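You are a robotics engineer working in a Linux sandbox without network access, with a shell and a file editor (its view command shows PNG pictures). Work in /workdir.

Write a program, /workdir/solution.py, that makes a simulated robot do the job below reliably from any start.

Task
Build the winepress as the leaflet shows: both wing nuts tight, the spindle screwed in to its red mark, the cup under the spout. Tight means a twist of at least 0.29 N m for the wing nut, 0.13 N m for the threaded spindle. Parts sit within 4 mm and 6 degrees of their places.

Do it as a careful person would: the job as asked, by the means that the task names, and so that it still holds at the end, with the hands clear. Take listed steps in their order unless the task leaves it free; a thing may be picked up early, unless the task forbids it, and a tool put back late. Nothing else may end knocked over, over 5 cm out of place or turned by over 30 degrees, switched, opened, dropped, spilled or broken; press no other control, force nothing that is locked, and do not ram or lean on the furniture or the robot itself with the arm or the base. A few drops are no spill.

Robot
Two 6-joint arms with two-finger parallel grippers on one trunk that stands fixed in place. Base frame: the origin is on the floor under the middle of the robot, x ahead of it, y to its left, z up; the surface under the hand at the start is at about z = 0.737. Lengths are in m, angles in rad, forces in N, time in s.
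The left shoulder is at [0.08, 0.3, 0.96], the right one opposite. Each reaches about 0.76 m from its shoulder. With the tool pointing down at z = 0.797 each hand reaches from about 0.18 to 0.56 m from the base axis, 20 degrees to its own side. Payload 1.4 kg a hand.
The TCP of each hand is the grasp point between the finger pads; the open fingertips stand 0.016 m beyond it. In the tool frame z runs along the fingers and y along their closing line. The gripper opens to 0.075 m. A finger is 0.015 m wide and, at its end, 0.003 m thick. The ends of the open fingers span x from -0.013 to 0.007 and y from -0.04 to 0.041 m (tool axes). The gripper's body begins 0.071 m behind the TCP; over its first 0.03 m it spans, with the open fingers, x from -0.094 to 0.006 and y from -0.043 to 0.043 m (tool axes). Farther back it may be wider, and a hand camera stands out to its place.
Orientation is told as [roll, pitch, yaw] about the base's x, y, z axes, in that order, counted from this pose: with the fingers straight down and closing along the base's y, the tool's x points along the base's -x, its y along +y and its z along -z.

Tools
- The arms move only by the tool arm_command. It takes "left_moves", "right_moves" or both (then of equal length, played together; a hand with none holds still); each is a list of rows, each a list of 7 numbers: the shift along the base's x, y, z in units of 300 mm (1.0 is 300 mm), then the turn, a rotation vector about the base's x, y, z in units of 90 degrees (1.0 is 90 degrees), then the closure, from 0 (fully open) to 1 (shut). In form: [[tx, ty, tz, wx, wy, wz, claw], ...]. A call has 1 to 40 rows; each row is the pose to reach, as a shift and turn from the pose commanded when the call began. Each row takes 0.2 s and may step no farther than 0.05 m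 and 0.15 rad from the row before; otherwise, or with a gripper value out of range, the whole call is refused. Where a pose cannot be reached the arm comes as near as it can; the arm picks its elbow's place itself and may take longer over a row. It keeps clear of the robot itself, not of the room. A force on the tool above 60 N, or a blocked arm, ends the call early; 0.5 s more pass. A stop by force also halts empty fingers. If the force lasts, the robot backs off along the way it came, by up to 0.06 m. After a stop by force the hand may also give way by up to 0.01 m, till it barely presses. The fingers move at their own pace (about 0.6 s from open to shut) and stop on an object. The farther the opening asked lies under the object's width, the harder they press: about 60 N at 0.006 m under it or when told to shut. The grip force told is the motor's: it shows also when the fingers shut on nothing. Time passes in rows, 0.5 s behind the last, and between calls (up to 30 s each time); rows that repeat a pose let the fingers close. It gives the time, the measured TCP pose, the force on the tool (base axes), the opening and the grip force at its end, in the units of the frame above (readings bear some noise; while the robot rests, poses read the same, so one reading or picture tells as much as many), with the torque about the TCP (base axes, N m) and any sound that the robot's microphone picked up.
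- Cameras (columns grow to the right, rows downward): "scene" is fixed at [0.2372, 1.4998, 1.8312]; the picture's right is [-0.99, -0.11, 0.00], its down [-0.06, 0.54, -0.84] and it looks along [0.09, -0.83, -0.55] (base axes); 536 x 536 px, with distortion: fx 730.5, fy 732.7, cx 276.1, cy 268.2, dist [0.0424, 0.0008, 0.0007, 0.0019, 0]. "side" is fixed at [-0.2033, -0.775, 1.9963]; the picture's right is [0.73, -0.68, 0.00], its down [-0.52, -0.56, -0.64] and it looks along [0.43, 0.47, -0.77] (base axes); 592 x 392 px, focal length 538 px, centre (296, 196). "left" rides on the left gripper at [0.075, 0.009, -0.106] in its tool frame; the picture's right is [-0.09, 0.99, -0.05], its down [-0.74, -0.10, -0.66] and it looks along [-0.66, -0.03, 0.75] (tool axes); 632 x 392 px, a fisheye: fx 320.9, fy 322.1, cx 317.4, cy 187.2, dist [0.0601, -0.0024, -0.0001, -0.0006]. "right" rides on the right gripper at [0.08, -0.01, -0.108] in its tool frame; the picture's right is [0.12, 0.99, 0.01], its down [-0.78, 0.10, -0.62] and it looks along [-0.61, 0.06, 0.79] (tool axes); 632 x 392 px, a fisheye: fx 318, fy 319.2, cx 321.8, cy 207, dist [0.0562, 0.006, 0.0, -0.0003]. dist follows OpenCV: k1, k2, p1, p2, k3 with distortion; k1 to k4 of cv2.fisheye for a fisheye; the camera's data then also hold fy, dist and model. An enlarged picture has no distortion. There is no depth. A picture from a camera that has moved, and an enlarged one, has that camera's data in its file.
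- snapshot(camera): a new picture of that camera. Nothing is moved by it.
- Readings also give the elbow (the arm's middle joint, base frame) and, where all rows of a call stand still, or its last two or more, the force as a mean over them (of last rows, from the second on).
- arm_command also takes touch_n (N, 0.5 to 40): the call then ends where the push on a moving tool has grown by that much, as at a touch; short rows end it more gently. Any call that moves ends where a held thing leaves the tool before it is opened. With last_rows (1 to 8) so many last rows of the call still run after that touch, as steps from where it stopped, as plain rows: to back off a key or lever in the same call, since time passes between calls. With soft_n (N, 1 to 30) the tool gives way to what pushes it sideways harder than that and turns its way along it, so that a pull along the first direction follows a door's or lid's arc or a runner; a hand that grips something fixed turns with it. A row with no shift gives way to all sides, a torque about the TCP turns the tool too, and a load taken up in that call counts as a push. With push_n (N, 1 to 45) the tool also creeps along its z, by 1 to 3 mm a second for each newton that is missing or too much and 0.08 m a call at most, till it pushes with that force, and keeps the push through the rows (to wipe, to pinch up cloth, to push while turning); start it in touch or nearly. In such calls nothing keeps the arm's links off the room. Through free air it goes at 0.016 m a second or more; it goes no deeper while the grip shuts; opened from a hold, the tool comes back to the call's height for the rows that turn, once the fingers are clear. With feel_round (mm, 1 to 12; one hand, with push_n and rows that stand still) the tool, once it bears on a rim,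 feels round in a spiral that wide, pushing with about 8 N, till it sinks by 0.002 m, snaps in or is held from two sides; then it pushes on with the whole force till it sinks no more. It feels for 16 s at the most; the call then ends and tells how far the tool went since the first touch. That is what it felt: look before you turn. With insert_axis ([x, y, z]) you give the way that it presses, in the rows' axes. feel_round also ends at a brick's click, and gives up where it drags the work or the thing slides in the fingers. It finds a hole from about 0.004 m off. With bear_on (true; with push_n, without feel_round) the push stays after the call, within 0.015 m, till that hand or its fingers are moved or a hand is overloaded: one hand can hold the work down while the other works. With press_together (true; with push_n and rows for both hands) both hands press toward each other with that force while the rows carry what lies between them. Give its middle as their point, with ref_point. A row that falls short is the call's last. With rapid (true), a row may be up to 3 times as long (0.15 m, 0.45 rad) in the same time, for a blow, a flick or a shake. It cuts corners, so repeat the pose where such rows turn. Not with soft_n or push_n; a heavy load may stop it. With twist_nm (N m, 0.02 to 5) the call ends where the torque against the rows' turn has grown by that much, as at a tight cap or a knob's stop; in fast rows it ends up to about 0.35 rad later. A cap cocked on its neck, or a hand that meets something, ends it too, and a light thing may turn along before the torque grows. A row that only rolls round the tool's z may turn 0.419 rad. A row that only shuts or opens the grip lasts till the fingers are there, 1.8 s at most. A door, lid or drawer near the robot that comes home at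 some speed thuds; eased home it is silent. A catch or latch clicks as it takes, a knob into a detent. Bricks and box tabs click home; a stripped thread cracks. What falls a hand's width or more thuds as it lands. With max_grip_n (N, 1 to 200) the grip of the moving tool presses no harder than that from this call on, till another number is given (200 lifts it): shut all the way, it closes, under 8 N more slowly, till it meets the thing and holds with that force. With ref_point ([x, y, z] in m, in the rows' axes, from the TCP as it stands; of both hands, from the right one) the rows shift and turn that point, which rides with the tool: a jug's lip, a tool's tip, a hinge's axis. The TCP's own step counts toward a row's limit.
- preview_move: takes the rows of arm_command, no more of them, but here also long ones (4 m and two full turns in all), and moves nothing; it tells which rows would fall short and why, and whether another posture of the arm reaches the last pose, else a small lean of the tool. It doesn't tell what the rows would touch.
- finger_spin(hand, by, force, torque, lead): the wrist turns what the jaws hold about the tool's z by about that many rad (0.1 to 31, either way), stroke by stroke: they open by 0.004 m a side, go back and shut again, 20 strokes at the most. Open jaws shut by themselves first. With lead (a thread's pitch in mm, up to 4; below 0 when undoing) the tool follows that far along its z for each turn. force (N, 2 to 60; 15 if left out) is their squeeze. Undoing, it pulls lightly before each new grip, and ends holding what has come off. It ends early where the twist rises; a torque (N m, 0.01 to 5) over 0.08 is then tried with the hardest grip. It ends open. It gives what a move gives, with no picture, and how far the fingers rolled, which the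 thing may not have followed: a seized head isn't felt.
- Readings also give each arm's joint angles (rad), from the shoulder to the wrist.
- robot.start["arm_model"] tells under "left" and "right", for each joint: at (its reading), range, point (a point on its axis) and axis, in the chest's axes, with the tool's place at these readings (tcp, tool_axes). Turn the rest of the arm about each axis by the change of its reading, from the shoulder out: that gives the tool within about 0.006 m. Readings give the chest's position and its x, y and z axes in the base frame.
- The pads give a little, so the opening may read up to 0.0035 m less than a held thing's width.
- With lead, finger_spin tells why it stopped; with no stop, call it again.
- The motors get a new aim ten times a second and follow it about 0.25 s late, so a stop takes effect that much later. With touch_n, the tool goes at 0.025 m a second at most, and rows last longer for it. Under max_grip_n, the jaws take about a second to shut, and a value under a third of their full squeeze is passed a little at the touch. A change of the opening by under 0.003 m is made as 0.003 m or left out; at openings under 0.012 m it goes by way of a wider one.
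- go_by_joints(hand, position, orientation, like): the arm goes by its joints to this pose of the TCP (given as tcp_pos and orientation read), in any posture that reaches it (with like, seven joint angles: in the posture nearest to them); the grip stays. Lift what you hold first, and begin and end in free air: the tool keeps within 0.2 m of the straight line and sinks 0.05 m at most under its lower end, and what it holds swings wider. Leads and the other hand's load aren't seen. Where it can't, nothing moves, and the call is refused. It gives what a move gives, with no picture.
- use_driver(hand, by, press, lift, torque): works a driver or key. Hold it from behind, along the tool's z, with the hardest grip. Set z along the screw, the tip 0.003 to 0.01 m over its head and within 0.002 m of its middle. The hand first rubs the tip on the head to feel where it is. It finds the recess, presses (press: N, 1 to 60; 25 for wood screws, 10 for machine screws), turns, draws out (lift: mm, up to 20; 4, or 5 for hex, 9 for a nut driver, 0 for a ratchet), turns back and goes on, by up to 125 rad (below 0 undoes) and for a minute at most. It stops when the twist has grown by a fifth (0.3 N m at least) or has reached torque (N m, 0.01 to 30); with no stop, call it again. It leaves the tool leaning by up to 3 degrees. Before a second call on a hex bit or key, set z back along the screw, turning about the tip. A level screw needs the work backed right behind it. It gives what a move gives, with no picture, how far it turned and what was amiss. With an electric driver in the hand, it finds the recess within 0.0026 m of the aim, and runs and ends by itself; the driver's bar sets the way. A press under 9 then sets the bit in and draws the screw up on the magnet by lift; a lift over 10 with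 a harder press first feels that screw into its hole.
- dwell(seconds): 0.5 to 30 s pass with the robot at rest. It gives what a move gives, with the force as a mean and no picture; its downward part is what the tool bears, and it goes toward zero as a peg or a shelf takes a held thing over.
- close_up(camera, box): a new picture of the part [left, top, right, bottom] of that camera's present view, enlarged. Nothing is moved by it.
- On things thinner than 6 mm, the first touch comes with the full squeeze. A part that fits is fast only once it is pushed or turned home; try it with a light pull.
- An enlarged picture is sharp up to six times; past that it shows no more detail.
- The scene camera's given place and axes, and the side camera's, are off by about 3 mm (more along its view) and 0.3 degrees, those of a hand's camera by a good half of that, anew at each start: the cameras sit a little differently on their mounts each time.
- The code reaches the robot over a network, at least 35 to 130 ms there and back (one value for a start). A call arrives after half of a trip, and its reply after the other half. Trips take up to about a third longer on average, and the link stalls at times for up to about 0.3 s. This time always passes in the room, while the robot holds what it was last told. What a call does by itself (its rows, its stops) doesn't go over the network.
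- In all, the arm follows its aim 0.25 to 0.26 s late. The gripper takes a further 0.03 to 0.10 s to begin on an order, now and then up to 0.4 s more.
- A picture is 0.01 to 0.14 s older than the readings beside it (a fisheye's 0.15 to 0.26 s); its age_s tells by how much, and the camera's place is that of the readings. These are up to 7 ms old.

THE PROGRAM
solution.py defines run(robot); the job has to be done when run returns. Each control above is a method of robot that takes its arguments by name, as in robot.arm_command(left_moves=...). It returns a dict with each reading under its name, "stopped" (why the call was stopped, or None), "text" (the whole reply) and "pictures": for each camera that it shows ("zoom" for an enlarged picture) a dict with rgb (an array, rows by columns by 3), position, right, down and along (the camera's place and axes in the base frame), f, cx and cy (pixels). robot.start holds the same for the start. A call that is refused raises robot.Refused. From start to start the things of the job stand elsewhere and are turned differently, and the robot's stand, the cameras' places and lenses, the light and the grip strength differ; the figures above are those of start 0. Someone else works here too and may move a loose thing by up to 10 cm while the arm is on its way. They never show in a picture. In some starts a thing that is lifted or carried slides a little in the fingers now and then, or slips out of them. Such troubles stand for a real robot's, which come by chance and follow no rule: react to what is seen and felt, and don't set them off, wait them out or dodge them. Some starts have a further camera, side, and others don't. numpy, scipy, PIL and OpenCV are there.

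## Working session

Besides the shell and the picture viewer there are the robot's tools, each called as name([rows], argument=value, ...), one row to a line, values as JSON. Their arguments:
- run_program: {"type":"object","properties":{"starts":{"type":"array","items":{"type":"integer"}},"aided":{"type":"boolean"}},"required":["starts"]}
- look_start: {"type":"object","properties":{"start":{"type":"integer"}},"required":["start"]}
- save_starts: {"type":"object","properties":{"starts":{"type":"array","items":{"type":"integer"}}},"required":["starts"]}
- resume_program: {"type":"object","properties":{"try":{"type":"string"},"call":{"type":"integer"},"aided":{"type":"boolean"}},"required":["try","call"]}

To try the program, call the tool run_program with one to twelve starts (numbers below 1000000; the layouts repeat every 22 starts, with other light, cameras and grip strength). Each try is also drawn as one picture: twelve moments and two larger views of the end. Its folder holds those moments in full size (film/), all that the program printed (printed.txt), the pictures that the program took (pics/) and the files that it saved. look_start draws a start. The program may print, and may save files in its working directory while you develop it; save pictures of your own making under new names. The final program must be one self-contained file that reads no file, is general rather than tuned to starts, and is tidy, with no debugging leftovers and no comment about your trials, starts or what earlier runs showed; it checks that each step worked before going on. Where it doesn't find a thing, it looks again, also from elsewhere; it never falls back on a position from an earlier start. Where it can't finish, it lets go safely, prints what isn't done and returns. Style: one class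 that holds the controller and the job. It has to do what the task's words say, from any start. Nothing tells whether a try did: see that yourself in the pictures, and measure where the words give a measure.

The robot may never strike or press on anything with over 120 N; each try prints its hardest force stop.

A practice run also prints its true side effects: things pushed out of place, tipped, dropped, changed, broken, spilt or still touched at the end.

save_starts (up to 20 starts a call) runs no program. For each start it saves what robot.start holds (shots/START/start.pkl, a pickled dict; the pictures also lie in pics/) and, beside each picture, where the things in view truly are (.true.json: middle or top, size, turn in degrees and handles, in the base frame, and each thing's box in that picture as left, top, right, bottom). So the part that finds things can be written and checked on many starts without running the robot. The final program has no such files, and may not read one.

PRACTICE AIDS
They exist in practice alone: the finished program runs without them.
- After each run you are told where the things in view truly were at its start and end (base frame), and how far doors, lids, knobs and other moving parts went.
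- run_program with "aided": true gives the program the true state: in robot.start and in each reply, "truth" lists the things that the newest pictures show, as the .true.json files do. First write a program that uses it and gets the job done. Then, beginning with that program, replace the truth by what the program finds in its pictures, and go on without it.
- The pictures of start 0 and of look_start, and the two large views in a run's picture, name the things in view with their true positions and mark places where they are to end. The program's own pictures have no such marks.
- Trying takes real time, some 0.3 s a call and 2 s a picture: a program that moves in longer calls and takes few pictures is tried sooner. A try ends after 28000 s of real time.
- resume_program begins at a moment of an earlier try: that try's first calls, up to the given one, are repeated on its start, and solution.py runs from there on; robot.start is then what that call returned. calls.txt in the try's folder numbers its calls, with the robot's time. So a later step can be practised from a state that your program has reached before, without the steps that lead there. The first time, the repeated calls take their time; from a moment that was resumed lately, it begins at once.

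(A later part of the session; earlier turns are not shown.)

```bash
cd /workdir && cat src/00_head.py src/10_geometry.py src/20_parts.py
```

```text
"""Builds the winepress."""
import functools
import math

import cv2
import numpy as np
from numpy.linalg import norm
from scipy.linalg import block_diag
from scipy.spatial.transform import Rotation

PI, DEG, MM = math.pi, math.pi / 180, 1e-3
UP = np.array([0.0, 0.0, 1.0])

# Typical colours of the materials; None where it depends on what lies behind.
COLOURS = {"unknown": None, "steel": (125, 125, 118), "green": (105, 140, 102), "red": (160, 50, 52),
           "mark": (205, 45, 35), "beech": (190, 145, 85), "rack": (170, 120, 65), "board": (150, 112, 58),
           "cream": (205, 200, 175), "enamel": (125, 125, 122), "brass": (165, 120, 30), "black": (42, 42, 40),
           "paper": (215, 208, 200), "dark": (60, 60, 58)}
PAINT = {name: index for index, name in enumerate(COLOURS)}
# ---------------------------------------------------------------- poses

def rot(vector):
    """Rotation matrix of a rotation vector."""
    return cv2.Rodrigues(np.asarray(vector, float))[0]


def rotvec(matrix):
    """Rotation vector of a rotation matrix."""
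    skew = np.array([matrix[2, 1] - matrix[1, 2], matrix[0, 2] - matrix[2, 0], matrix[1, 0] - matrix[0, 1]]) / 2
    sine, cosine = norm(skew), (matrix[0, 0] + matrix[1, 1] + matrix[2, 2] - 1) / 2
    if cosine < -0.99:
        return Rotation.from_matrix(matrix[:3, :3]).as_rotvec()
    return skew * (math.atan2(sine, cosine) / sine if sine > 1e-12 else 1.0)


def pose(at=(0, 0, 0), axes=None):
    """4x4 pose from a place and a rotation matrix."""
    result = np.eye(4)
    result[:3, 3] = at
    if axes is not None:
        result[:3, :3] = axes
    return result


def turn(x=0.0, y=0.0, z=0.0):
    """Pose that only turns, by a rotation vector."""
    return pose(axes=rot([x, y, z]))


def inv(frame):
    return pose(-frame[:3, :3].T @ frame[:3, 3], frame[:3, :3].T)


def carry(frame, points):
    """Points given in a frame, expressed in the frame's parent."""
    return np.asarray(points) @ frame[:3, :3].T + frame[:3, 3]


def shifted(frame, by):
    return pose(frame[:3, 3] + by, frame[:3, :3])


def nudged(frame, twist):
    """The frame after a small shift and turn along its own axes."""
    return frame @ pose(twist[:3], rot(twist[3:]))


def offset(frame, other):
    """The shift and turn, in the frame's own axes, that lead to the other frame."""
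    step = inv(frame) @ other
    return np.r_[step[:3, 3], rotvec(step)]


def between(first, last, part):
    return nudged(first, part * offset(first, last))


def line(first, last, step):
    """Poses from just after the first up to the last, at most a step (m) or a matching turn apart."""
    twist = offset(first, last)
    count = int(max(norm(twist[:3]) / step, norm(twist[3:]) / min(0.13, 8 * step))) + 1
    return [nudged(first, twist * (k + 1) / count) for k in range(count)]


def unit(vector):
    return vector / (norm(vector, axis=-1, keepdims=True) + 1e-12)


def wrap(angle, period=2 * PI):
    return (angle + period / 2) % period - period / 2


def heading(vector):
    return math.atan2(vector[1], vector[0])


# ---------------------------------------------------------------- shapes (in millimetres)

class Solid:
    """A convex piece of a shape, or a hole in it: bounding planes and sampled sharp edges."""

    def __init__(self, colour, foot, head, z0, z1, frame=None, radii=None, rims=(True, True)):
        self.colour, self.radii, self.span = colour, radii, (z0, z1)
        self.frame = np.eye(4) if frame is None else frame
        low, high = np.c_[foot, np.full(len(foot), z0)], np.c_[head, np.full(len(head), z1)]
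        sides = unit(np.cross(np.roll(low, -1, 0) - low, high - low))
        self.normals = np.r_[sides, [-UP, UP]] @ self.frame[:3, :3].T
        self.levels = np.sum(self.normals * carry(self.frame, np.r_[low, low[:1], high[:1]]), 1)
        self.corners = carry(self.frame, np.r_[low, high])
        edges = [np.zeros((0, 6))]
        for ring, sharp in zip((low, high), rims):
            if sharp and radii:
                edges.append(self.circle(norm(ring[0, :2]), ring[0, 2]))
            elif sharp:
                edges += map(self.line, ring, np.roll(ring, -1, 0))
        if not radii:
            edges += map(self.line, low, high)
        self.edges = self.placed(np.vstack(edges))

    @staticmethod
    def line(first, last):
        length = norm(last - first)
        count = int(1.73 * length ** 0.6) + 1
        parts = (np.arange(count)[:, None] + 0.5) / count
        return np.c_[first + parts * (last - first), np.tile(unit(last - first), (count, 1))]

    @staticmethod
    def circle(radius, z):
        angle = np.linspace(0, 2 * PI, int(9.7 * radius ** 0.6), endpoint=False)
        cos, sin, zero = np.cos(angle), np.sin(angle), 0 * angle
        return np.c_[radius * cos, radius * sin, zero + z, -sin, cos, zero]

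    def placed(self, edges):
        return np.c_[carry(self.frame, edges[:, :3]), edges[:, 3:] @ self.frame[:3, :3].T]

    def contour(self, eye):
        """Points and directions of the two lines at which a round side turns away from the eye."""
        eye = carry(inv(self.frame), eye)
        (r0, r1), (z0, z1) = self.radii, self.span
        cosine = (r0 + (r1 - r0) * (eye[2] - z0) / (z1 - z0)) / (norm(eye[:2]) + 1e-9)
        if abs(cosine) > 0.95 or z1 - z0 < 2:
            return np.zeros((0, 6))
        lines = []
        for angle in heading(eye) + np.array([1, -1]) * math.acos(cosine):
            out = np.array([math.cos(angle), math.sin(angle), 0])
            lines.append(self.line(r0 * out + z0 * UP, r1 * out + z1 * UP))
        return self.placed(np.vstack(lines))


def rectangle(x, y):
    """Corners of a rectangle; x and y are each a half width or a pair of bounds."""
    (x0, x1), (y0, y1) = [(-side, side) if np.isscalar(side) else sorted(side) for side in (x, y)]
    return [(x0, y0), (x1, y0), (x1, y1), (x0, y1)]


def box(colour, x, y, z, frame=None, **more):
    return Solid(colour, rectangle(x, y), rectangle(x, y), *z, frame, **more)


def rod(colour, radius, z, frame=None, **more):
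    """A cylinder, or with two radii a cone, along z."""
    radii = (radius, radius) if np.isscalar(radius) else radius
    angle = np.linspace(0, 2 * PI, 12 if radii[0] < 15 else 36, endpoint=False)
    circle = np.c_[np.cos(angle), np.sin(angle)]
    return Solid(colour, radii[0] * circle, radii[1] * circle, *z, frame, radii, **more)


class Shape:
    """A union of convex solids, less holes."""

    def __init__(self, solids, holes=()):
        self.solids, self.holes = list(solids), list(holes)
        pieces = self.solids + self.holes
        self.normals = np.vstack([piece.normals for piece in pieces]).astype(np.float32)
        self.levels = np.concatenate([piece.levels for piece in pieces]).astype(np.float32)
        self.firsts = np.cumsum([0] + [len(piece.levels) for piece in pieces[:-1]])
        self.outward = np.concatenate([np.full(len(piece.levels), 1 if piece in self.solids else -1, np.float32)
                                       for piece in pieces])
        self.colours = np.array([PAINT[solid.colour] for solid in self.solids])
        self.edges = np.vstack([piece.edges for piece in pieces])
        self.corners = np.vstack([solid.corners for solid in self.solids])
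        skin = np.vstack([np.linspace(*np.split(solid.corners, 2), 7).reshape(-1, 3) for solid in self.solids]
                         + [solid.edges[:, :3] for solid in self.solids])
        self.skin = skin[np.unique(np.round(skin / 12), axis=0, return_index=True)[1]]
        self.low, self.high = self.corners.min(0), self.corners.max(0)
        self.middle = (self.low + self.high) / 2
        self.radius = norm(self.corners - self.middle, axis=1).max()

    def cast(self, eye, rays, shrink):
        """For each ray: how far it goes to the surface, the colour there and which face it meets."""
        room = self.levels - shrink * self.outward - self.normals @ eye.astype(np.float32)
        rate = rays.astype(np.float32) @ self.normals.T
        rate[rate == 0] = 1e-9
        reach = room / rate
        fronts = np.where(rate < 0, reach, -np.inf)
        enter = np.maximum.reduceat(fronts, self.firsts, 1)
        leave = np.minimum.reduceat(np.where(rate > 0, reach, np.inf), self.firsts, 1)
        count = len(self.solids)
        hit = enter[:, :count]
        for hole in range(count, len(self.firsts)):
            hit = np.where((enter[:, [hole]] <= hit + 0.02) & (hit < leave[:, [hole]]), leave[:, [hole]], hit)
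        hit = np.where((hit < leave[:, :count] - 0.02) & (hit > 0), hit, np.inf)
        depth = hit.min(1)
        face = np.abs(reach - np.minimum(depth, 1e9)[:, None]).argmin(1)
        return depth, self.colours[hit.argmin(1)], self.normals[face] * self.outward[face, None]

    def distance(self, points):
        """A lower bound of each point's distance from the shape; negative inside."""
        outside = np.maximum.reduceat(points.astype(np.float32) @ self.normals.T - self.levels, self.firsts, 1)
        nearest = outside[:, :len(self.solids)].min(1)
        return np.maximum(nearest, -outside[:, len(self.solids):].min(1)) if self.holes else nearest


class Body:
    """Something with a pose, given in the frame of its parent if it has one."""

    def __init__(self, name, shape=None, local=None, parent=None, scale=MM):
        self.name, self.shape, self.parent, self.scale = name, shape, parent, scale
        self.local = np.eye(4) if local is None else local

    @property
    def pose(self):
        return self.local if self.parent is None else self.parent.pose @ self.local

    @property
    def at(self):
        return self.pose[:3, 3]

    @property
    def middle(self):
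        return self.point(self.shape.middle)

    @property
    def radius(self):
        return self.shape.radius * self.scale

    def point(self, millimetres):
        return carry(self.pose, np.asarray(millimetres) * self.scale)

    def frame(self, millimetres, yaw=0.0):
        return self.pose @ pose(np.asarray(millimetres) * self.scale) @ turn(z=yaw)

    def attach(self, parent):
        """Changes the parent and keeps the place."""
        self.local = self.pose if parent is None else inv(parent.pose) @ self.pose
        self.parent = parent

    def skin(self, frame):
        """Points all over the body, if it stood at the frame."""
        return carry(frame, self.shape.skin * self.scale)

    def distance(self, points, within=0.06):
        """How far points are from the body; beyond the given distance only from the box around it."""
        local = carry(inv(self.pose), points) / self.scale
        result = np.maximum(self.shape.low - local, local - self.shape.high).max(1)
        near = result * self.scale < within
        if near.any():
            result[near] = self.shape.distance(local[near])
        return result * self.scale


def cast(bodies, eye, rays, shrink=0.0):
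    """What rays from the eye meet first: depth, index of the colour and surface normal."""
    depth, colour, normal = np.full(len(rays), np.inf), np.zeros(len(rays), int), np.zeros((len(rays), 3))
    for body in bodies:
        aimed = np.flatnonzero(norm(np.cross(rays, body.middle - eye), axis=1) < body.radius)
        if len(aimed):
            frame = body.pose
            far, paint, facing = body.shape.cast(carry(inv(frame), eye) / body.scale,
                                                 rays[aimed] @ frame[:3, :3], shrink)
            first = far * body.scale < depth[aimed]
            depth[aimed[first]], colour[aimed[first]] = far[first] * body.scale, paint[first]
            normal[aimed[first]] = facing[first] @ frame[:3, :3].T
    return depth, colour, normal
# ---------------------------------------------------------------- the kit (in millimetres, at its nominal size)

BOARD_TOP, TRAY_TOP, SHOULDER, STUD_TOP, POST_Y, CUP_X = 11.5, 61.8, 186.6, 211.5, 92.0, -122.0
SLOT_RADIUS, SLOT_FLOOR, FOOT_HEIGHT, STAVE_LENGTH = 56.0, 4.0, 18.0, 75.0
BEAM_HEIGHT, BUSH_TOP, RED_MARK, HANDLE_Z = 14.0, 24.0, 25.0, 94.0
RACK_PLACES = [(x, y, 6.0) for x in (-30, 30) for y in (-90, -45, 0, 45, 90)]
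TOP_RIM, NO_RIMS = {"rims": (False, True)}, {"rims": (False, False)}


def press_shape():
    """Board, tray and posts. The origin is on the table, under the middle of the tray; the spout points to -x."""
    solids = [box("board", (-159.5, 93.8), 134.3, (0, BOARD_TOP)),
              rod("board", 26.3, (0, BOARD_TOP + 0.2), pose((CUP_X, 0, 0)), **TOP_RIM),
              rod("cream", 29.2, (0, BOARD_TOP + 0.1), pose((CUP_X, 0, 0)), **TOP_RIM),
              box("cream", 85, 125, (58, TRAY_TOP), rims=(True, False)),
              box("cream", (81.5, 85), 125, (TRAY_TOP, 70), **TOP_RIM),
              box("cream", (-105.8, -85), 11.2, (58, TRAY_TOP))]
    for side in (1, -1):
        post = pose((0, side * POST_Y, 0))
        solids += [box("cream", 85, (side * 121.5, side * 125), (TRAY_TOP, 70), **TOP_RIM),
                   box("cream", (-85, -81.5), (side * 11.2, side * 125), (TRAY_TOP, 70), **TOP_RIM),
                   box("cream", (-105.8, -81.5), (side * 7.8, side * 11.2), (TRAY_TOP, 70), **TOP_RIM),
                   rod("steel", 10, (TRAY_TOP, 74), post, rims=(True, False)),
                   rod("steel", 6, (74, SHOULDER), post, **TOP_RIM),
                   rod("steel", 3.9, (SHOULDER, STUD_TOP), post, **TOP_RIM)]
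        solids += [rod("mark", (11.5, 8), (BOARD_TOP, 58), pose((x, side * 105, 0))) for x in (65, -65)]
        solids += [rod("steel", 5.3, (BOARD_TOP, 15.3), pose((x, side * 120, 0)), **TOP_RIM) for x in (-145.2, -100.2)]
    return Shape(solids)


def slot_frame(index):
    """A slot's floor in the foot ring: x runs along the slot, y outward."""
    return turn(z=index * 36 * DEG) @ pose((0, SLOT_RADIUS, SLOT_FLOOR))


def foot_shape():
    solids = [rod("red", 68.6, (0, FOOT_HEIGHT))]
    for end in (1, -1):
        solids += [box("red", (end * 64, end * 100.7), (side * 11.1, side * 16.8), (0, 11.7)) for side in (1, -1)]
        solids.append(box("red", (end * 64, end * 81), 11.1, (0, 11.7)))
    slots = [box("red", 13.3, 5.3, (0, FOOT_HEIGHT - SLOT_FLOOR), slot_frame(k), **TOP_RIM) for k in range(10)]
    return Shape(solids, [rod("red", 46.3, (0, FOOT_HEIGHT))] + slots)


def nut_shape():
    wing = [(6.5, 4), (14.2, 6), (20.8, 14), (20.8, 18.8), (18, 22), (13, 21.5), (6.5, 12)]
    wings = [Solid("brass", wing, wing, -2, 2, turn(z=angle) @ turn(x=PI / 2)) for angle in (0, PI)]
    return Shape([rod("brass", (8.8, 7), (0, 12.5))] + wings, [rod("brass", 4.1, (0, 12.5))])


def spindle_shape():
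    return Shape([rod("steel", 5.85, (0, RED_MARK), rims=(True, False)), rod("mark", 6, (RED_MARK, 29.8)),
                  rod("steel", 5.85, (29.8, 85), **NO_RIMS), rod("steel", 10, (85, 101.3)),
                  rod("black", 5.8, (-28.2, 28.2), pose((0, 0, HANDLE_Z)) @ turn(y=PI / 2))])


SHAPES = {
    "press": press_shape(), "foot ring": foot_shape(), "wing nut": nut_shape(), "spindle": spindle_shape(),
    "stave": Shape([box("beech", 13, 5, (0.4, STAVE_LENGTH - 0.4))]),
    "rack": Shape([box("rack", 55, 112, (0, 20))]),
    "full rack": Shape([box("rack", 55, 112, (0, 20))]
                       + [box("beech", 13, 5, (0, STAVE_LENGTH), pose(place), **TOP_RIM) for place in RACK_PLACES]),
    "top ring": Shape([rod("red", 68.5, (0, 15.2))], [rod("red", 46.4, (0, 15.2))]),
    "plate": Shape([rod("beech", 43.9, (0, 15.5)), rod("steel", 12.9, (15.5, 58))]),
    "beam": Shape([box("red", 107.9, 13.9, (0, 13.6)), rod("brass", 13.3, (13.6, 23.8))],
                  [rod("red", 7.6, (0, 23.8))] + [rod("red", 4.4, (0, 13.6), pose((x, 0, 0))) for x in (POST_Y, -POST_Y)]),
    "cup": Shape([rod("enamel", (23.9, 26), (0, 41.6))], [rod("enamel", 23.8, (3, 41.6), **TOP_RIM)]),
    "block": Shape([box("rack", 28, 28, (0, 36))]),
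    "leaflet": Shape([Solid("paper", *[[(0, 0), (215, 0), (160, 278)]] * 2, -223, 223, turn(x=PI / 2))]),
    "table": Shape([box("green", (-260, 400), 640, (-30, 0))]),
    "trunk": Shape([box("dark", (-200, 110), 420, (-900, -70)), rod("dark", 50, (-70, 900))]),
}

# How far (degrees) a part's axis may be tipped as it lies on the table, and over how much of a turn to look for it.
TIPPED = {"wing nut": (98, 116, 0), "spindle": (87.3,), "stave": (90, 0), "block": (0, 90)}
PERIOD = {"press": PI / 2, "leaflet": PI / 2, "top ring": 0, "plate": 0, "cup": 0, "wing nut": 2 * PI, "spindle": 2 * PI}


def lying(name, tipped, scale):
    """The pose of a part that lies on the table with its middle over the origin."""
    frame = turn(x=tipped * DEG)
    middle = carry(frame, SHAPES[name].middle) * (name != "leaflet")
    return shifted(frame, -scale * np.r_[middle[:2], carry(frame, SHAPES[name].corners)[:, 2].min()])


# ---------------------------------------------------------------- the gripper (in millimetres, tool axes)

# Sections of a finger: z, its span along x, and how far its inner and outer faces lie beyond the opening.
FINGER = [(16, -6, 5, 0, 2.6), (-9, -29, 5.5, 1.2, 9), (-43, -62, 6, 2.8, 24), (-66, -94, 6, 4, 27)]


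def finger_solids(opening, sections=FINGER):
    solids = []
    for side in (1, -1):
        cuts = [rectangle((x0, x1), (side * (opening / 2 + inner), side * (opening / 2 + outer)))
                for _, x0, x1, inner, outer in sections]
        solids += [Solid("dark", cuts[k + 1], cuts[k], sections[k + 1][0], sections[k][0], rims=(False, k == 0))
                   for k in range(len(sections) - 1)]
    return solids


@functools.lru_cache(None)
def gripper_shape(opening):
    return Shape(finger_solids(opening) + [box("dark", (-94, 6), 43, (-87, -66)),
                                           rod("dark", 29, (-200, -87), pose((-44, 0, 0)))])


@functools.lru_cache(None)
def gripper_balls(opening):
    """Balls (x, y, z, radius; in metres) that fill the gripper."""
    balls, sections = [], np.array(FINGER[::-1])
    for z in (14.6, 10.5, 6, 0, -8, -18, -32, -52):
        x0, x1, inner, outer = [np.interp(z, sections[:, 0], column) for column in sections[:, 1:].T]
        radius = (outer - inner) / 2
        balls += [(x, side * (opening / 2 + inner + radius), z, radius)
                  for x in np.linspace(x0 + radius, x1 - radius, 4) for side in (1, -1)]
    balls += [(x, y, -76, 14) for x in (-82, -56, -30, -6) for y in (-31, 0, 31)]
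    balls += [(-44, 0, z, 32) for z in (-105, -140, -175)] + [(-78, 0, -100, 17)]
    return np.array(balls) * MM
```

```bash
cd /workdir && cat src/30_vision.py
```

```text
# ---------------------------------------------------------------- pictures

def tone(rgb):
    """Log colour as (red against green, yellow against blue, brightness): light only shifts it."""
    logs = np.log(np.asarray(rgb, np.float32) + 10)
    return logs @ np.array([[1, 0.4, 0.12], [-1, 0.4, 0.12], [0, -0.8, 0.12]], np.float32)


TONES = np.array([tone(rgb) if rgb else np.full(3, np.nan) for rgb in COLOURS.values()])


class View:
    """One picture, with its lens and the body that carries the camera."""

    def __init__(self, picture, carrier, mount):
        self.picture, self.carrier, self.mount = picture, carrier, mount
        self.rgb = cv2.GaussianBlur(picture["rgb"].astype(np.float32), (0, 0), 0.7)
        self.tones = tone(cv2.GaussianBlur(self.rgb, (0, 0), 1.0))
        self.size = np.array(self.rgb.shape[1::-1])
        self.focal = np.array([picture["f"], picture.get("fy", picture["f"])])
        self.centre = np.array([picture["cx"], picture["cy"]]) - 0.5

    @property
    def pose(self):
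        return self.carrier.pose @ self.mount

    @property
    def eye(self):
        return self.pose[:3, 3]

    def sees(self, scene):
        return scene + [self.carrier] * (self.carrier.shape is not None)

    def lens(self, local):
        """Pixels of points given in the camera's axes."""
        model, k = self.picture.get("model"), self.picture.get("dist")
        if model == "fisheye":
            side = np.hypot(local[..., :1], local[..., 1:2]) + 1e-12
            angle = np.minimum(np.arctan2(side, local[..., 2:]), 1.6)
            square = angle * angle
            flat = local[..., :2] * (angle / side * (1 + square * (k[0] + square * (k[1] + square * (k[2] + square * k[3])))))
        else:
            flat = local[..., :2] / np.maximum(local[..., 2:], 1e-4)
            if model == "radial":
                square = np.sum(flat ** 2, -1, keepdims=True)
                skew = np.array([k[3], k[2]])
                flat = flat * (np.polyval([k[4], k[1], k[0], 1], square) + 2 * (flat @ skew)[..., None]) + skew * square
        return flat * self.focal + self.centre

    def project(self, points):
        return self.lens(carry(inv(self.pose), points))

    def rays(self, pixels):
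        """Unit directions in the room of the given pixels."""
        flat = (pixels - self.centre) / self.focal
        for _ in range(8):
            side = norm(flat, axis=-1, keepdims=True) + 1e-12
            fisheye = self.picture.get("model") == "fisheye"
            local = np.concatenate([flat, side / np.tan(side) if fisheye else np.ones_like(side)], -1)
            flat = flat + 0.9 * (pixels - self.lens(local)) / self.focal
        return unit(local) @ self.pose[:3, :3].T

    def inside(self, pixels, margin=2):
        return np.all((pixels > margin) & (pixels < self.size - 1 - margin), -1)

    def sample(self, pixels, image=None):
        grid = np.clip(pixels, -5, 5000).astype(np.float32)
        return cv2.remap(self.rgb if image is None else image, grid, None, cv2.INTER_LINEAR,
                         borderMode=cv2.BORDER_REPLICATE)


class Outline:
    """The edges of a body that a view should show, and the change of colour due across each."""

    def __init__(self, view, body, scene, most=500):
        self.view, self.body = view, body
        eye, shape = view.eye, body.shape
        local_eye = carry(inv(body.pose), eye) / body.scale
        edges = np.vstack([shape.edges] + [s.contour(local_eye) for s in shape.solids if s.radii])
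        points, along = body.point(edges[:, :3]), edges[:, 3:] @ body.pose[:3, :3].T
        rays, far = unit(points - eye), norm(points - eye, axis=1)
        across = np.cross(rays, along)
        keep = np.flatnonzero(view.inside(view.project(points)) & (norm(across, axis=1) > 0.25))
        keep = keep[cast(scene, eye, rays[keep], 0.25)[0] > far[keep] - 0.1 * MM]
        if len(keep) > most:
            keep = keep[np.linspace(0, len(keep) - 1, most).astype(int)]
        points, across, far = points[keep], unit(across[keep]), far[keep]
        aside = across * np.maximum(0.7 * MM, 1.2 * far / view.focal[0])[:, None]
        (far0, paint0, face0), (far1, paint1, face1) = [cast(scene, eye, unit(points + way * aside - eye))
                                                        for way in (-1, 1)]
        jump = np.abs(np.minimum(far0, 9) - np.minimum(far1, 9)) > 12 * norm(aside, axis=1)
        real = (paint0 != paint1) | (np.sum(face0 * face1, 1) < 0.7) | jump
        self.local, self.across = edges[keep[real], :3], across[real]
        self.change = (TONES[paint1] - TONES[paint0])[real]
        self.plain = (paint0 == paint1)[real]
        mirror = ((paint0 == PAINT["steel"]) | (paint1 == PAINT["steel"]))[real]
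        self.known = norm(np.nan_to_num(self.change), axis=1) > np.where(mirror, 0.7, 0.3)
        self.change[~self.known] = 0
        self.pixels = view.project(points[real])
        direction = unit(view.project(points[real] + 1e-4 * along[keep[real]]) - self.pixels)
        self.normal = direction[:, ::-1] * [1, -1]
        gain = np.sum(self.normal * (view.project(points[real] + 1e-4 * self.across) - self.pixels), 1) / 1e-4
        self.normal *= np.sign(gain)[:, None]
        self.gain = np.abs(gain)  # pixels to the metre
        self.found = self.worth = self.match = None

    def __len__(self):
        return len(self.local)

    def likeness(self, change):
        """How well measured changes of tone (points by samples by 3) agree with the expected ones: 0 to 1."""
        due = self.change[:, None, :]
        part = np.sum(change * due, -1) / (np.sum(due * due, -1) + 1e-6)
        size = np.sum(change * change, -1)
        aligned = part ** 2 * np.sum(due * due, -1) / (size + 1e-6)
        coloured = np.clip(1.6 * part, 0, 1) * aligned
        some = size / (size + 0.07 ** 2)
        grey = np.where(self.plain[:, None], np.exp(-(change[..., 0] / 0.4) ** 2), 1)
        return np.where(self.known[:, None], np.maximum(coloured, 0.04 * some), 0.45 * some * grey)

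    def search(self, reach):
        """Finds the likeliest edges within the reach (m) on both sides of each point."""
        half = int(np.clip(reach * np.median(self.gain), 3, 70)) + 3
        steps = np.arange(-half, half + 1)
        line = self.pixels[:, None] + steps[:, None] * self.normal[:, None]
        along = self.normal[:, None, ::-1] * [1, -1]
        rgb = sum(self.view.sample(line + way * along) for way in (-2, 0, 2)) / 3
        slope = norm(rgb[:, 2:] - rgb[:, :-2], axis=-1)
        before, here, after = slope[:, :-2], slope[:, 1:-1], slope[:, 2:]
        tones = tone(rgb)
        worth = self.likeness(tones[:, 4:] - tones[:, :-4])
        worth *= (here > before) & (here >= after) & (here > 4) & self.view.inside(line[:, 2:-2])
        place = steps[2:-2] + 0.5 * (after - before) / np.maximum(2 * here - before - after, 1e-3)
        best = np.argsort(-worth, 1)[:, :6]
        self.found, self.worth = np.take_along_axis(place, best, 1), np.take_along_axis(worth, best, 1)

    def misfit(self, blur):
        """For each point: where it is, how its misfit changes as it moves, the misfit (px) and its weight."""
        points = self.body.point(self.local)
        probes = self.view.project(points[:, None] + 1e-5 * np.r_[np.zeros((1, 3)), np.eye(3)])
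        sideways = np.sum((probes - self.pixels[:, None]) * self.normal[:, None], -1)
        slope = (sideways[:, 1:] - sideways[:, :1]) / 1e-5
        gaps = self.found - sideways[:, :1]
        spread = np.hypot(0.8, blur * self.gain)
        votes = self.worth * np.exp(-0.5 * np.minimum((gaps / spread[:, None]) ** 2, 60))
        total = votes.sum(1)
        self.match = total / (total + 0.15)
        miss = np.sum(votes * gaps, 1) / (total + 1e-9)
        return points, slope, miss, self.match / spread ** 2 / (1 + len(self) / 100)


def spread(shift, tilt):
    """Covariance of a pose from its uncertainties along (mm) and about (degrees) its axes."""
    return np.diag(np.r_[np.ones(3) * shift * MM, np.ones(3) * tilt * DEG] ** 2)


def level_spread(body, shift, yaw, loose=0.2):
    """Covariance, in its own axes, of a body that can slide and turn on a level surface."""
    axes = block_diag(*[body.pose[:3, :3]] * 2)
    return axes.T @ spread([shift, shift, loose], [loose, loose, yaw]) @ axes


def equations(outlines, free, blur):
    """Normal equations of the edge misfits in the poses of the free bodies; the last unknown is the size."""
    matrix, vector = np.zeros((6 * len(free) + 1,) * 2), np.zeros(6 * len(free) + 1)
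    for outline in outlines:
        points, slope, miss, weight = outline.misfit(blur)
        rows = np.zeros((len(points), len(vector)))
        for link, sign in ((outline.body, 1), (outline.view.carrier, -1)):
            while link is not None:
                if link in free:
                    frame, first = link.pose, 6 * free.index(link)
                    rows[:, first:first + 3] += sign * slope @ frame[:3, :3]
                    rows[:, first + 3:first + 6] += sign * np.cross(points - frame[:3, 3], slope) @ frame[:3, :3]
                link = link.parent
        rows[:, -1] = np.sum(slope * (points - outline.body.at), 1)
        matrix += rows.T @ (rows * weight[:, None])
        vector += rows.T @ (miss * weight)
    return matrix, vector


def fit(pairs, free, doubts, scene, reach, first=None, lean=0.0, resize=0.0, sized=()):
    """Moves the free bodies until the edges of each (view, body) pair meet the picture.

    They are held to their first poses, plus the lean, by the covariances in doubts. The sized ones may grow or shrink together.
    Returns the final outlines and the covariance of all unknowns."""
    first = first or [body.local for body in free]
    stiffness = np.linalg.inv(block_diag(*doubts, resize ** 2) + 1e-14 * np.eye(6 * len(free) + 1))
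    grown, matrix, outlines = 0.0, 0 * stiffness, []
    rounds = max(2, math.ceil(math.log(reach / MM) / math.log(2.5)) + 1)
    for wide in np.geomspace(reach, MM, rounds):
        outlines = [Outline(view, body, view.sees(scene)) for view, body in pairs]
        outlines = [outline for outline in outlines if len(outline) > 5]
        for outline in outlines:
            outline.search(1.3 * wide)
        for blur in wide * np.array([0.6, 0.5, 0.4, 0.3, 0.3, 0.3]):
            matrix, vector = equations(outlines, free, blur)
            strayed = np.concatenate([offset(start, body.local) for start, body in zip(first, free)] + [[grown]])
            step = np.linalg.solve(matrix + stiffness, vector - stiffness @ (strayed - lean))
            for k, body in enumerate(free):
                body.local = nudged(body.local, step[6 * k:6 * k + 6])
            for body in sized:
                body.scale *= 1 + step[-1]
            grown += step[-1]
    return outlines, np.linalg.inv(matrix + stiffness)


def matched(outlines, body=None):
    """The share of the edges, of one body or of all, that the pictures bear out."""
    matches = [outline.match for outline in outlines if body in (None, outline.body)]
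    return float(np.concatenate(matches).mean()) if matches else 0.0


def moments(tones, weight=1.0):
    """Tones with their squares and a one, all weighted."""
    square = np.einsum("...k,...k", tones, tones)[..., None]
    return (np.concatenate([tones, square, np.ones_like(square)], -1) * weight).astype(np.float32)


def agreement(seen, due):
    """How alike each seen pattern of tones (as moments) is to the one due, apart from the light: up to 1."""
    sums = moments(due).T @ seen
    means = sums / (sums[:, 4:, 4:] + 1e-6)
    seen_mean, due_mean = means[:, 4, :3], means[:, :3, 4]
    both = np.trace(means[:, :3, :3], axis1=1, axis2=2) - np.sum(seen_mean * due_mean, 1)
    seen_size, due_size = means[:, 4, 3] - np.sum(seen_mean ** 2, 1), means[:, 3, 4] - np.sum(due_mean ** 2, 1)
    return both / np.sqrt(np.abs(due_size * (seen_size + 0.06 * due_size)) + 1e-7)


def patches(view, bodies, scene, count=400):
    """Points on and about the bodies with the tone that each should show."""
    rng = np.random.default_rng(0)
    points = np.vstack([body.point(body.shape.edges[rng.integers(len(body.shape.edges), size=count), :3])
                        + rng.normal(0, 0.002 + 0.08 * body.radius, (count, 3)) for body in bodies])
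    rays = unit(rng.permutation(points[view.inside(view.project(points))])[:count] - view.eye)
    depth, paint, _ = cast(view.sees(scene), view.eye, rays)
    plain = (paint != PAINT["unknown"]) & (paint != PAINT["dark"])
    return view.eye + rays[plain] * depth[plain, None], TONES[paint[plain]]


def align(views, bodies, mover, doubt, scene, rounds=7):
    """Moves one body, within its covariance, to where the pictures' colours fit the bodies best; tells how well."""
    samples = [(view, *patches(view, bodies, scene)) for view in views]
    samples = [(view, carry(inv(mover.pose), points), due) for view, points, due in samples if len(points) > 40]
    if not samples:
        return 0.0
    rng, mean, stiffness = np.random.default_rng(0), np.zeros(6), np.linalg.inv(doubt)
    for _ in range(rounds):
        twists = rng.multivariate_normal(mean, doubt, 200)
        turns, scores = Rotation.from_rotvec(twists[:, 3:]).as_matrix(), []
        for view, local, due in samples:
            if mover is view.carrier:
                moved = (local - twists[:, None, :3]) @ turns
            else:
                moved = local @ turns.transpose(0, 2, 1) + twists[:, None, :3]
            pixels = view.lens(carry(inv(view.pose) @ mover.pose, moved).astype(np.float32))
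            scores.append(agreement(moments(view.sample(pixels, view.tones)), due))
        score = np.average(scores, 0, [len(due) for _, _, due in samples])
        best = twists[np.argsort(0.001 * np.sum(twists @ stiffness * twists, 1) - score)[:16]]
        mean, doubt = best.mean(0), np.cov(best.T) + 0.15 * doubt
    mover.local = nudged(mover.local, mean)
    return float(score.max())


class Chart:
    """The tones that several views show in the cells of a grid, at the table's height and in layers above it."""

    CELL, LAYER, CORNER, COUNTS = 0.004, 0.01, np.array([0.0, -1.0]), (280, 500)

    def __init__(self, views, level, hidden):
        cells = np.stack(np.mgrid[:9, :self.COUNTS[0], :self.COUNTS[1]], -1).reshape(-1, self.COUNTS[1], 3)
        points = np.dstack([cells[..., 1:] * self.CELL + self.CORNER, cells[..., 0] * self.LAYER + level])
        tones, total = 0, 0
        for view in views:
            coarse = np.stack(np.mgrid[2:view.size[1]:4, 2:view.size[0]:4][::-1], -1)
            clear = np.isinf(cast(view.sees(hidden), view.eye, view.rays(coarse.reshape(-1, 2)))[0])
            clear = cv2.erode(clear.reshape(coarse.shape[:2]).astype(np.float32), np.ones((3, 3)))
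            clear = cv2.resize(clear, tuple(view.size)) * (view.rgb.max(-1) > 6)
            clear *= np.clip(-cv2.blur(np.minimum(view.tones[..., 0], 0), (45, 45)) / 0.2, 0.3, 1) ** 2  # less in glare
            pixels = view.project(points)
            weight = view.sample(pixels, clear) * view.inside(pixels) * (0.5 / norm(points - view.eye, axis=-1)) ** 4
            seen = view.sample(pixels, view.tones)
            ground = seen[80:190, 120:360][weight[80:190, 120:360] > 0]
            if len(ground) > 300:
                green = np.median(ground[ground[:, 0] <= np.percentile(ground[:, 0], 60)], 0)
                tones, total = tones + (seen - green) * weight[..., None], total + weight
        shape = (9, *self.COUNTS, -1)
        self.tones, self.known = (tones / (total[..., None] + 1e-6)).reshape(shape), np.minimum(total / 0.03, 1).reshape(shape)
        self.places = points[:self.COUNTS[0]]
        self.green = (norm(self.tones[0], axis=-1) < 0.15) & (self.known[0, ..., 0] > 0.1)
        self.open = np.ones(self.COUNTS, bool)  # the cells that are still to be searched

    def top(self):
        """Places on the green table top."""
        mask = cv2.morphologyEx(self.green.astype(np.uint8), cv2.MORPH_OPEN, np.ones((9, 9), np.uint8))
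        _, labels, stats, middles = cv2.connectedComponentsWithStats(mask)
        large = (stats[:, cv2.CC_STAT_AREA] > 600) & (np.abs(middles[:, 0] * self.CELL + self.CORNER[1]) < 0.7)
        return self.places[large[labels] & (mask > 0)]

    def erase(self, cells):
        self.open &= ~cells
        self.known[:, cells] = 0

    def under(self, body, margin):
        """The cells that a body covers."""
        cells = norm(self.places - body.middle, axis=-1) < body.radius + margin
        cells[cells] = body.distance(self.places[cells] + 0.006 * UP, margin) < margin
        return cells

    def guesses(self, name, tipped, scale, count):
        """The likeliest (score, pose) pairs of a part that lies in the open cells."""
        part = Body(name, SHAPES[name], lying(name, tipped, scale), scale=scale)
        rng, skin = np.random.default_rng(0), part.skin(part.pose)
        points = rng.choice(skin[skin[:, 2] < 0.085], 150) + rng.normal(0, 0.005 + 0.08 * part.radius, (150, 3))
        depth, paint, _ = cast([part], 5 * UP, unit(points - 5 * UP))
        low = depth > 4.905
        points, paint = points[low], paint[low]
        layers = np.round(np.clip((5 - depth[low]) / self.LAYER, 0, 8)).astype(int)
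        due = TONES[np.where(paint > 0, paint, PAINT["green"])]
        # Beside the part, the table shows in at least one of the layers up to the part's height.
        greenest = norm(self.tones[:layers.max() + 1], axis=-1).argmin(0)[None, ..., None]
        seen = moments(self.tones, self.known)
        seen = np.r_[seen, np.take_along_axis(seen, greenest, 0)].reshape(-1, 5)
        layers[paint == 0] = 9
        stride = 1 + int(part.radius / 0.065)
        busy = cv2.blur(self.known[0, ..., 0] * ~self.green, (int(1.5 * part.radius / self.CELL),) * 2) > 0.03
        cells = np.argwhere((self.open & busy)[::stride, ::stride]) * stride
        period = PERIOD.get(name, PI)
        yaws = np.arange(0, period + 1e-6, np.clip(0.012 / part.radius, 0.12, 0.5)) - period / 2
        scores, strides = np.zeros((len(yaws), len(cells))), np.array([self.COUNTS[1], 1])
        for row, yaw in enumerate(yaws):
            steps = np.round(carry(turn(z=yaw), points)[:, :2] / self.CELL).astype(int) @ strides
            pattern = seen.take((cells @ strides)[:, None] + steps + layers * self.green.size, 0, mode="clip")
            on, beside = [(points_of / points_of.sum()).astype(np.float32) @ pattern for points_of in (paint > 0, paint == 0)]
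            scores[row] = (agreement(pattern, due) * (on[:, 4] * beside[:, 4]) ** 0.3
                           - 0.5 * norm(beside[:, :2], axis=1) / (beside[:, 4] + 1e-3))
        found = []
        while len(found) < count and scores.size and scores.max() > 0.1:
            row, best = np.unravel_index(scores.argmax(), scores.shape)
            found.append((scores.max(), pose(self.places[tuple(cells[best])]) @ turn(z=yaws[row]) @ part.local))
            near = norm(cells - cells[best], axis=1) * self.CELL < 0.01 + 0.4 * part.radius
            scores[np.ix_(np.abs(wrap(yaws - yaws[row], period + 1e-6)) <= period / 8, near)] = 0
        return found
```

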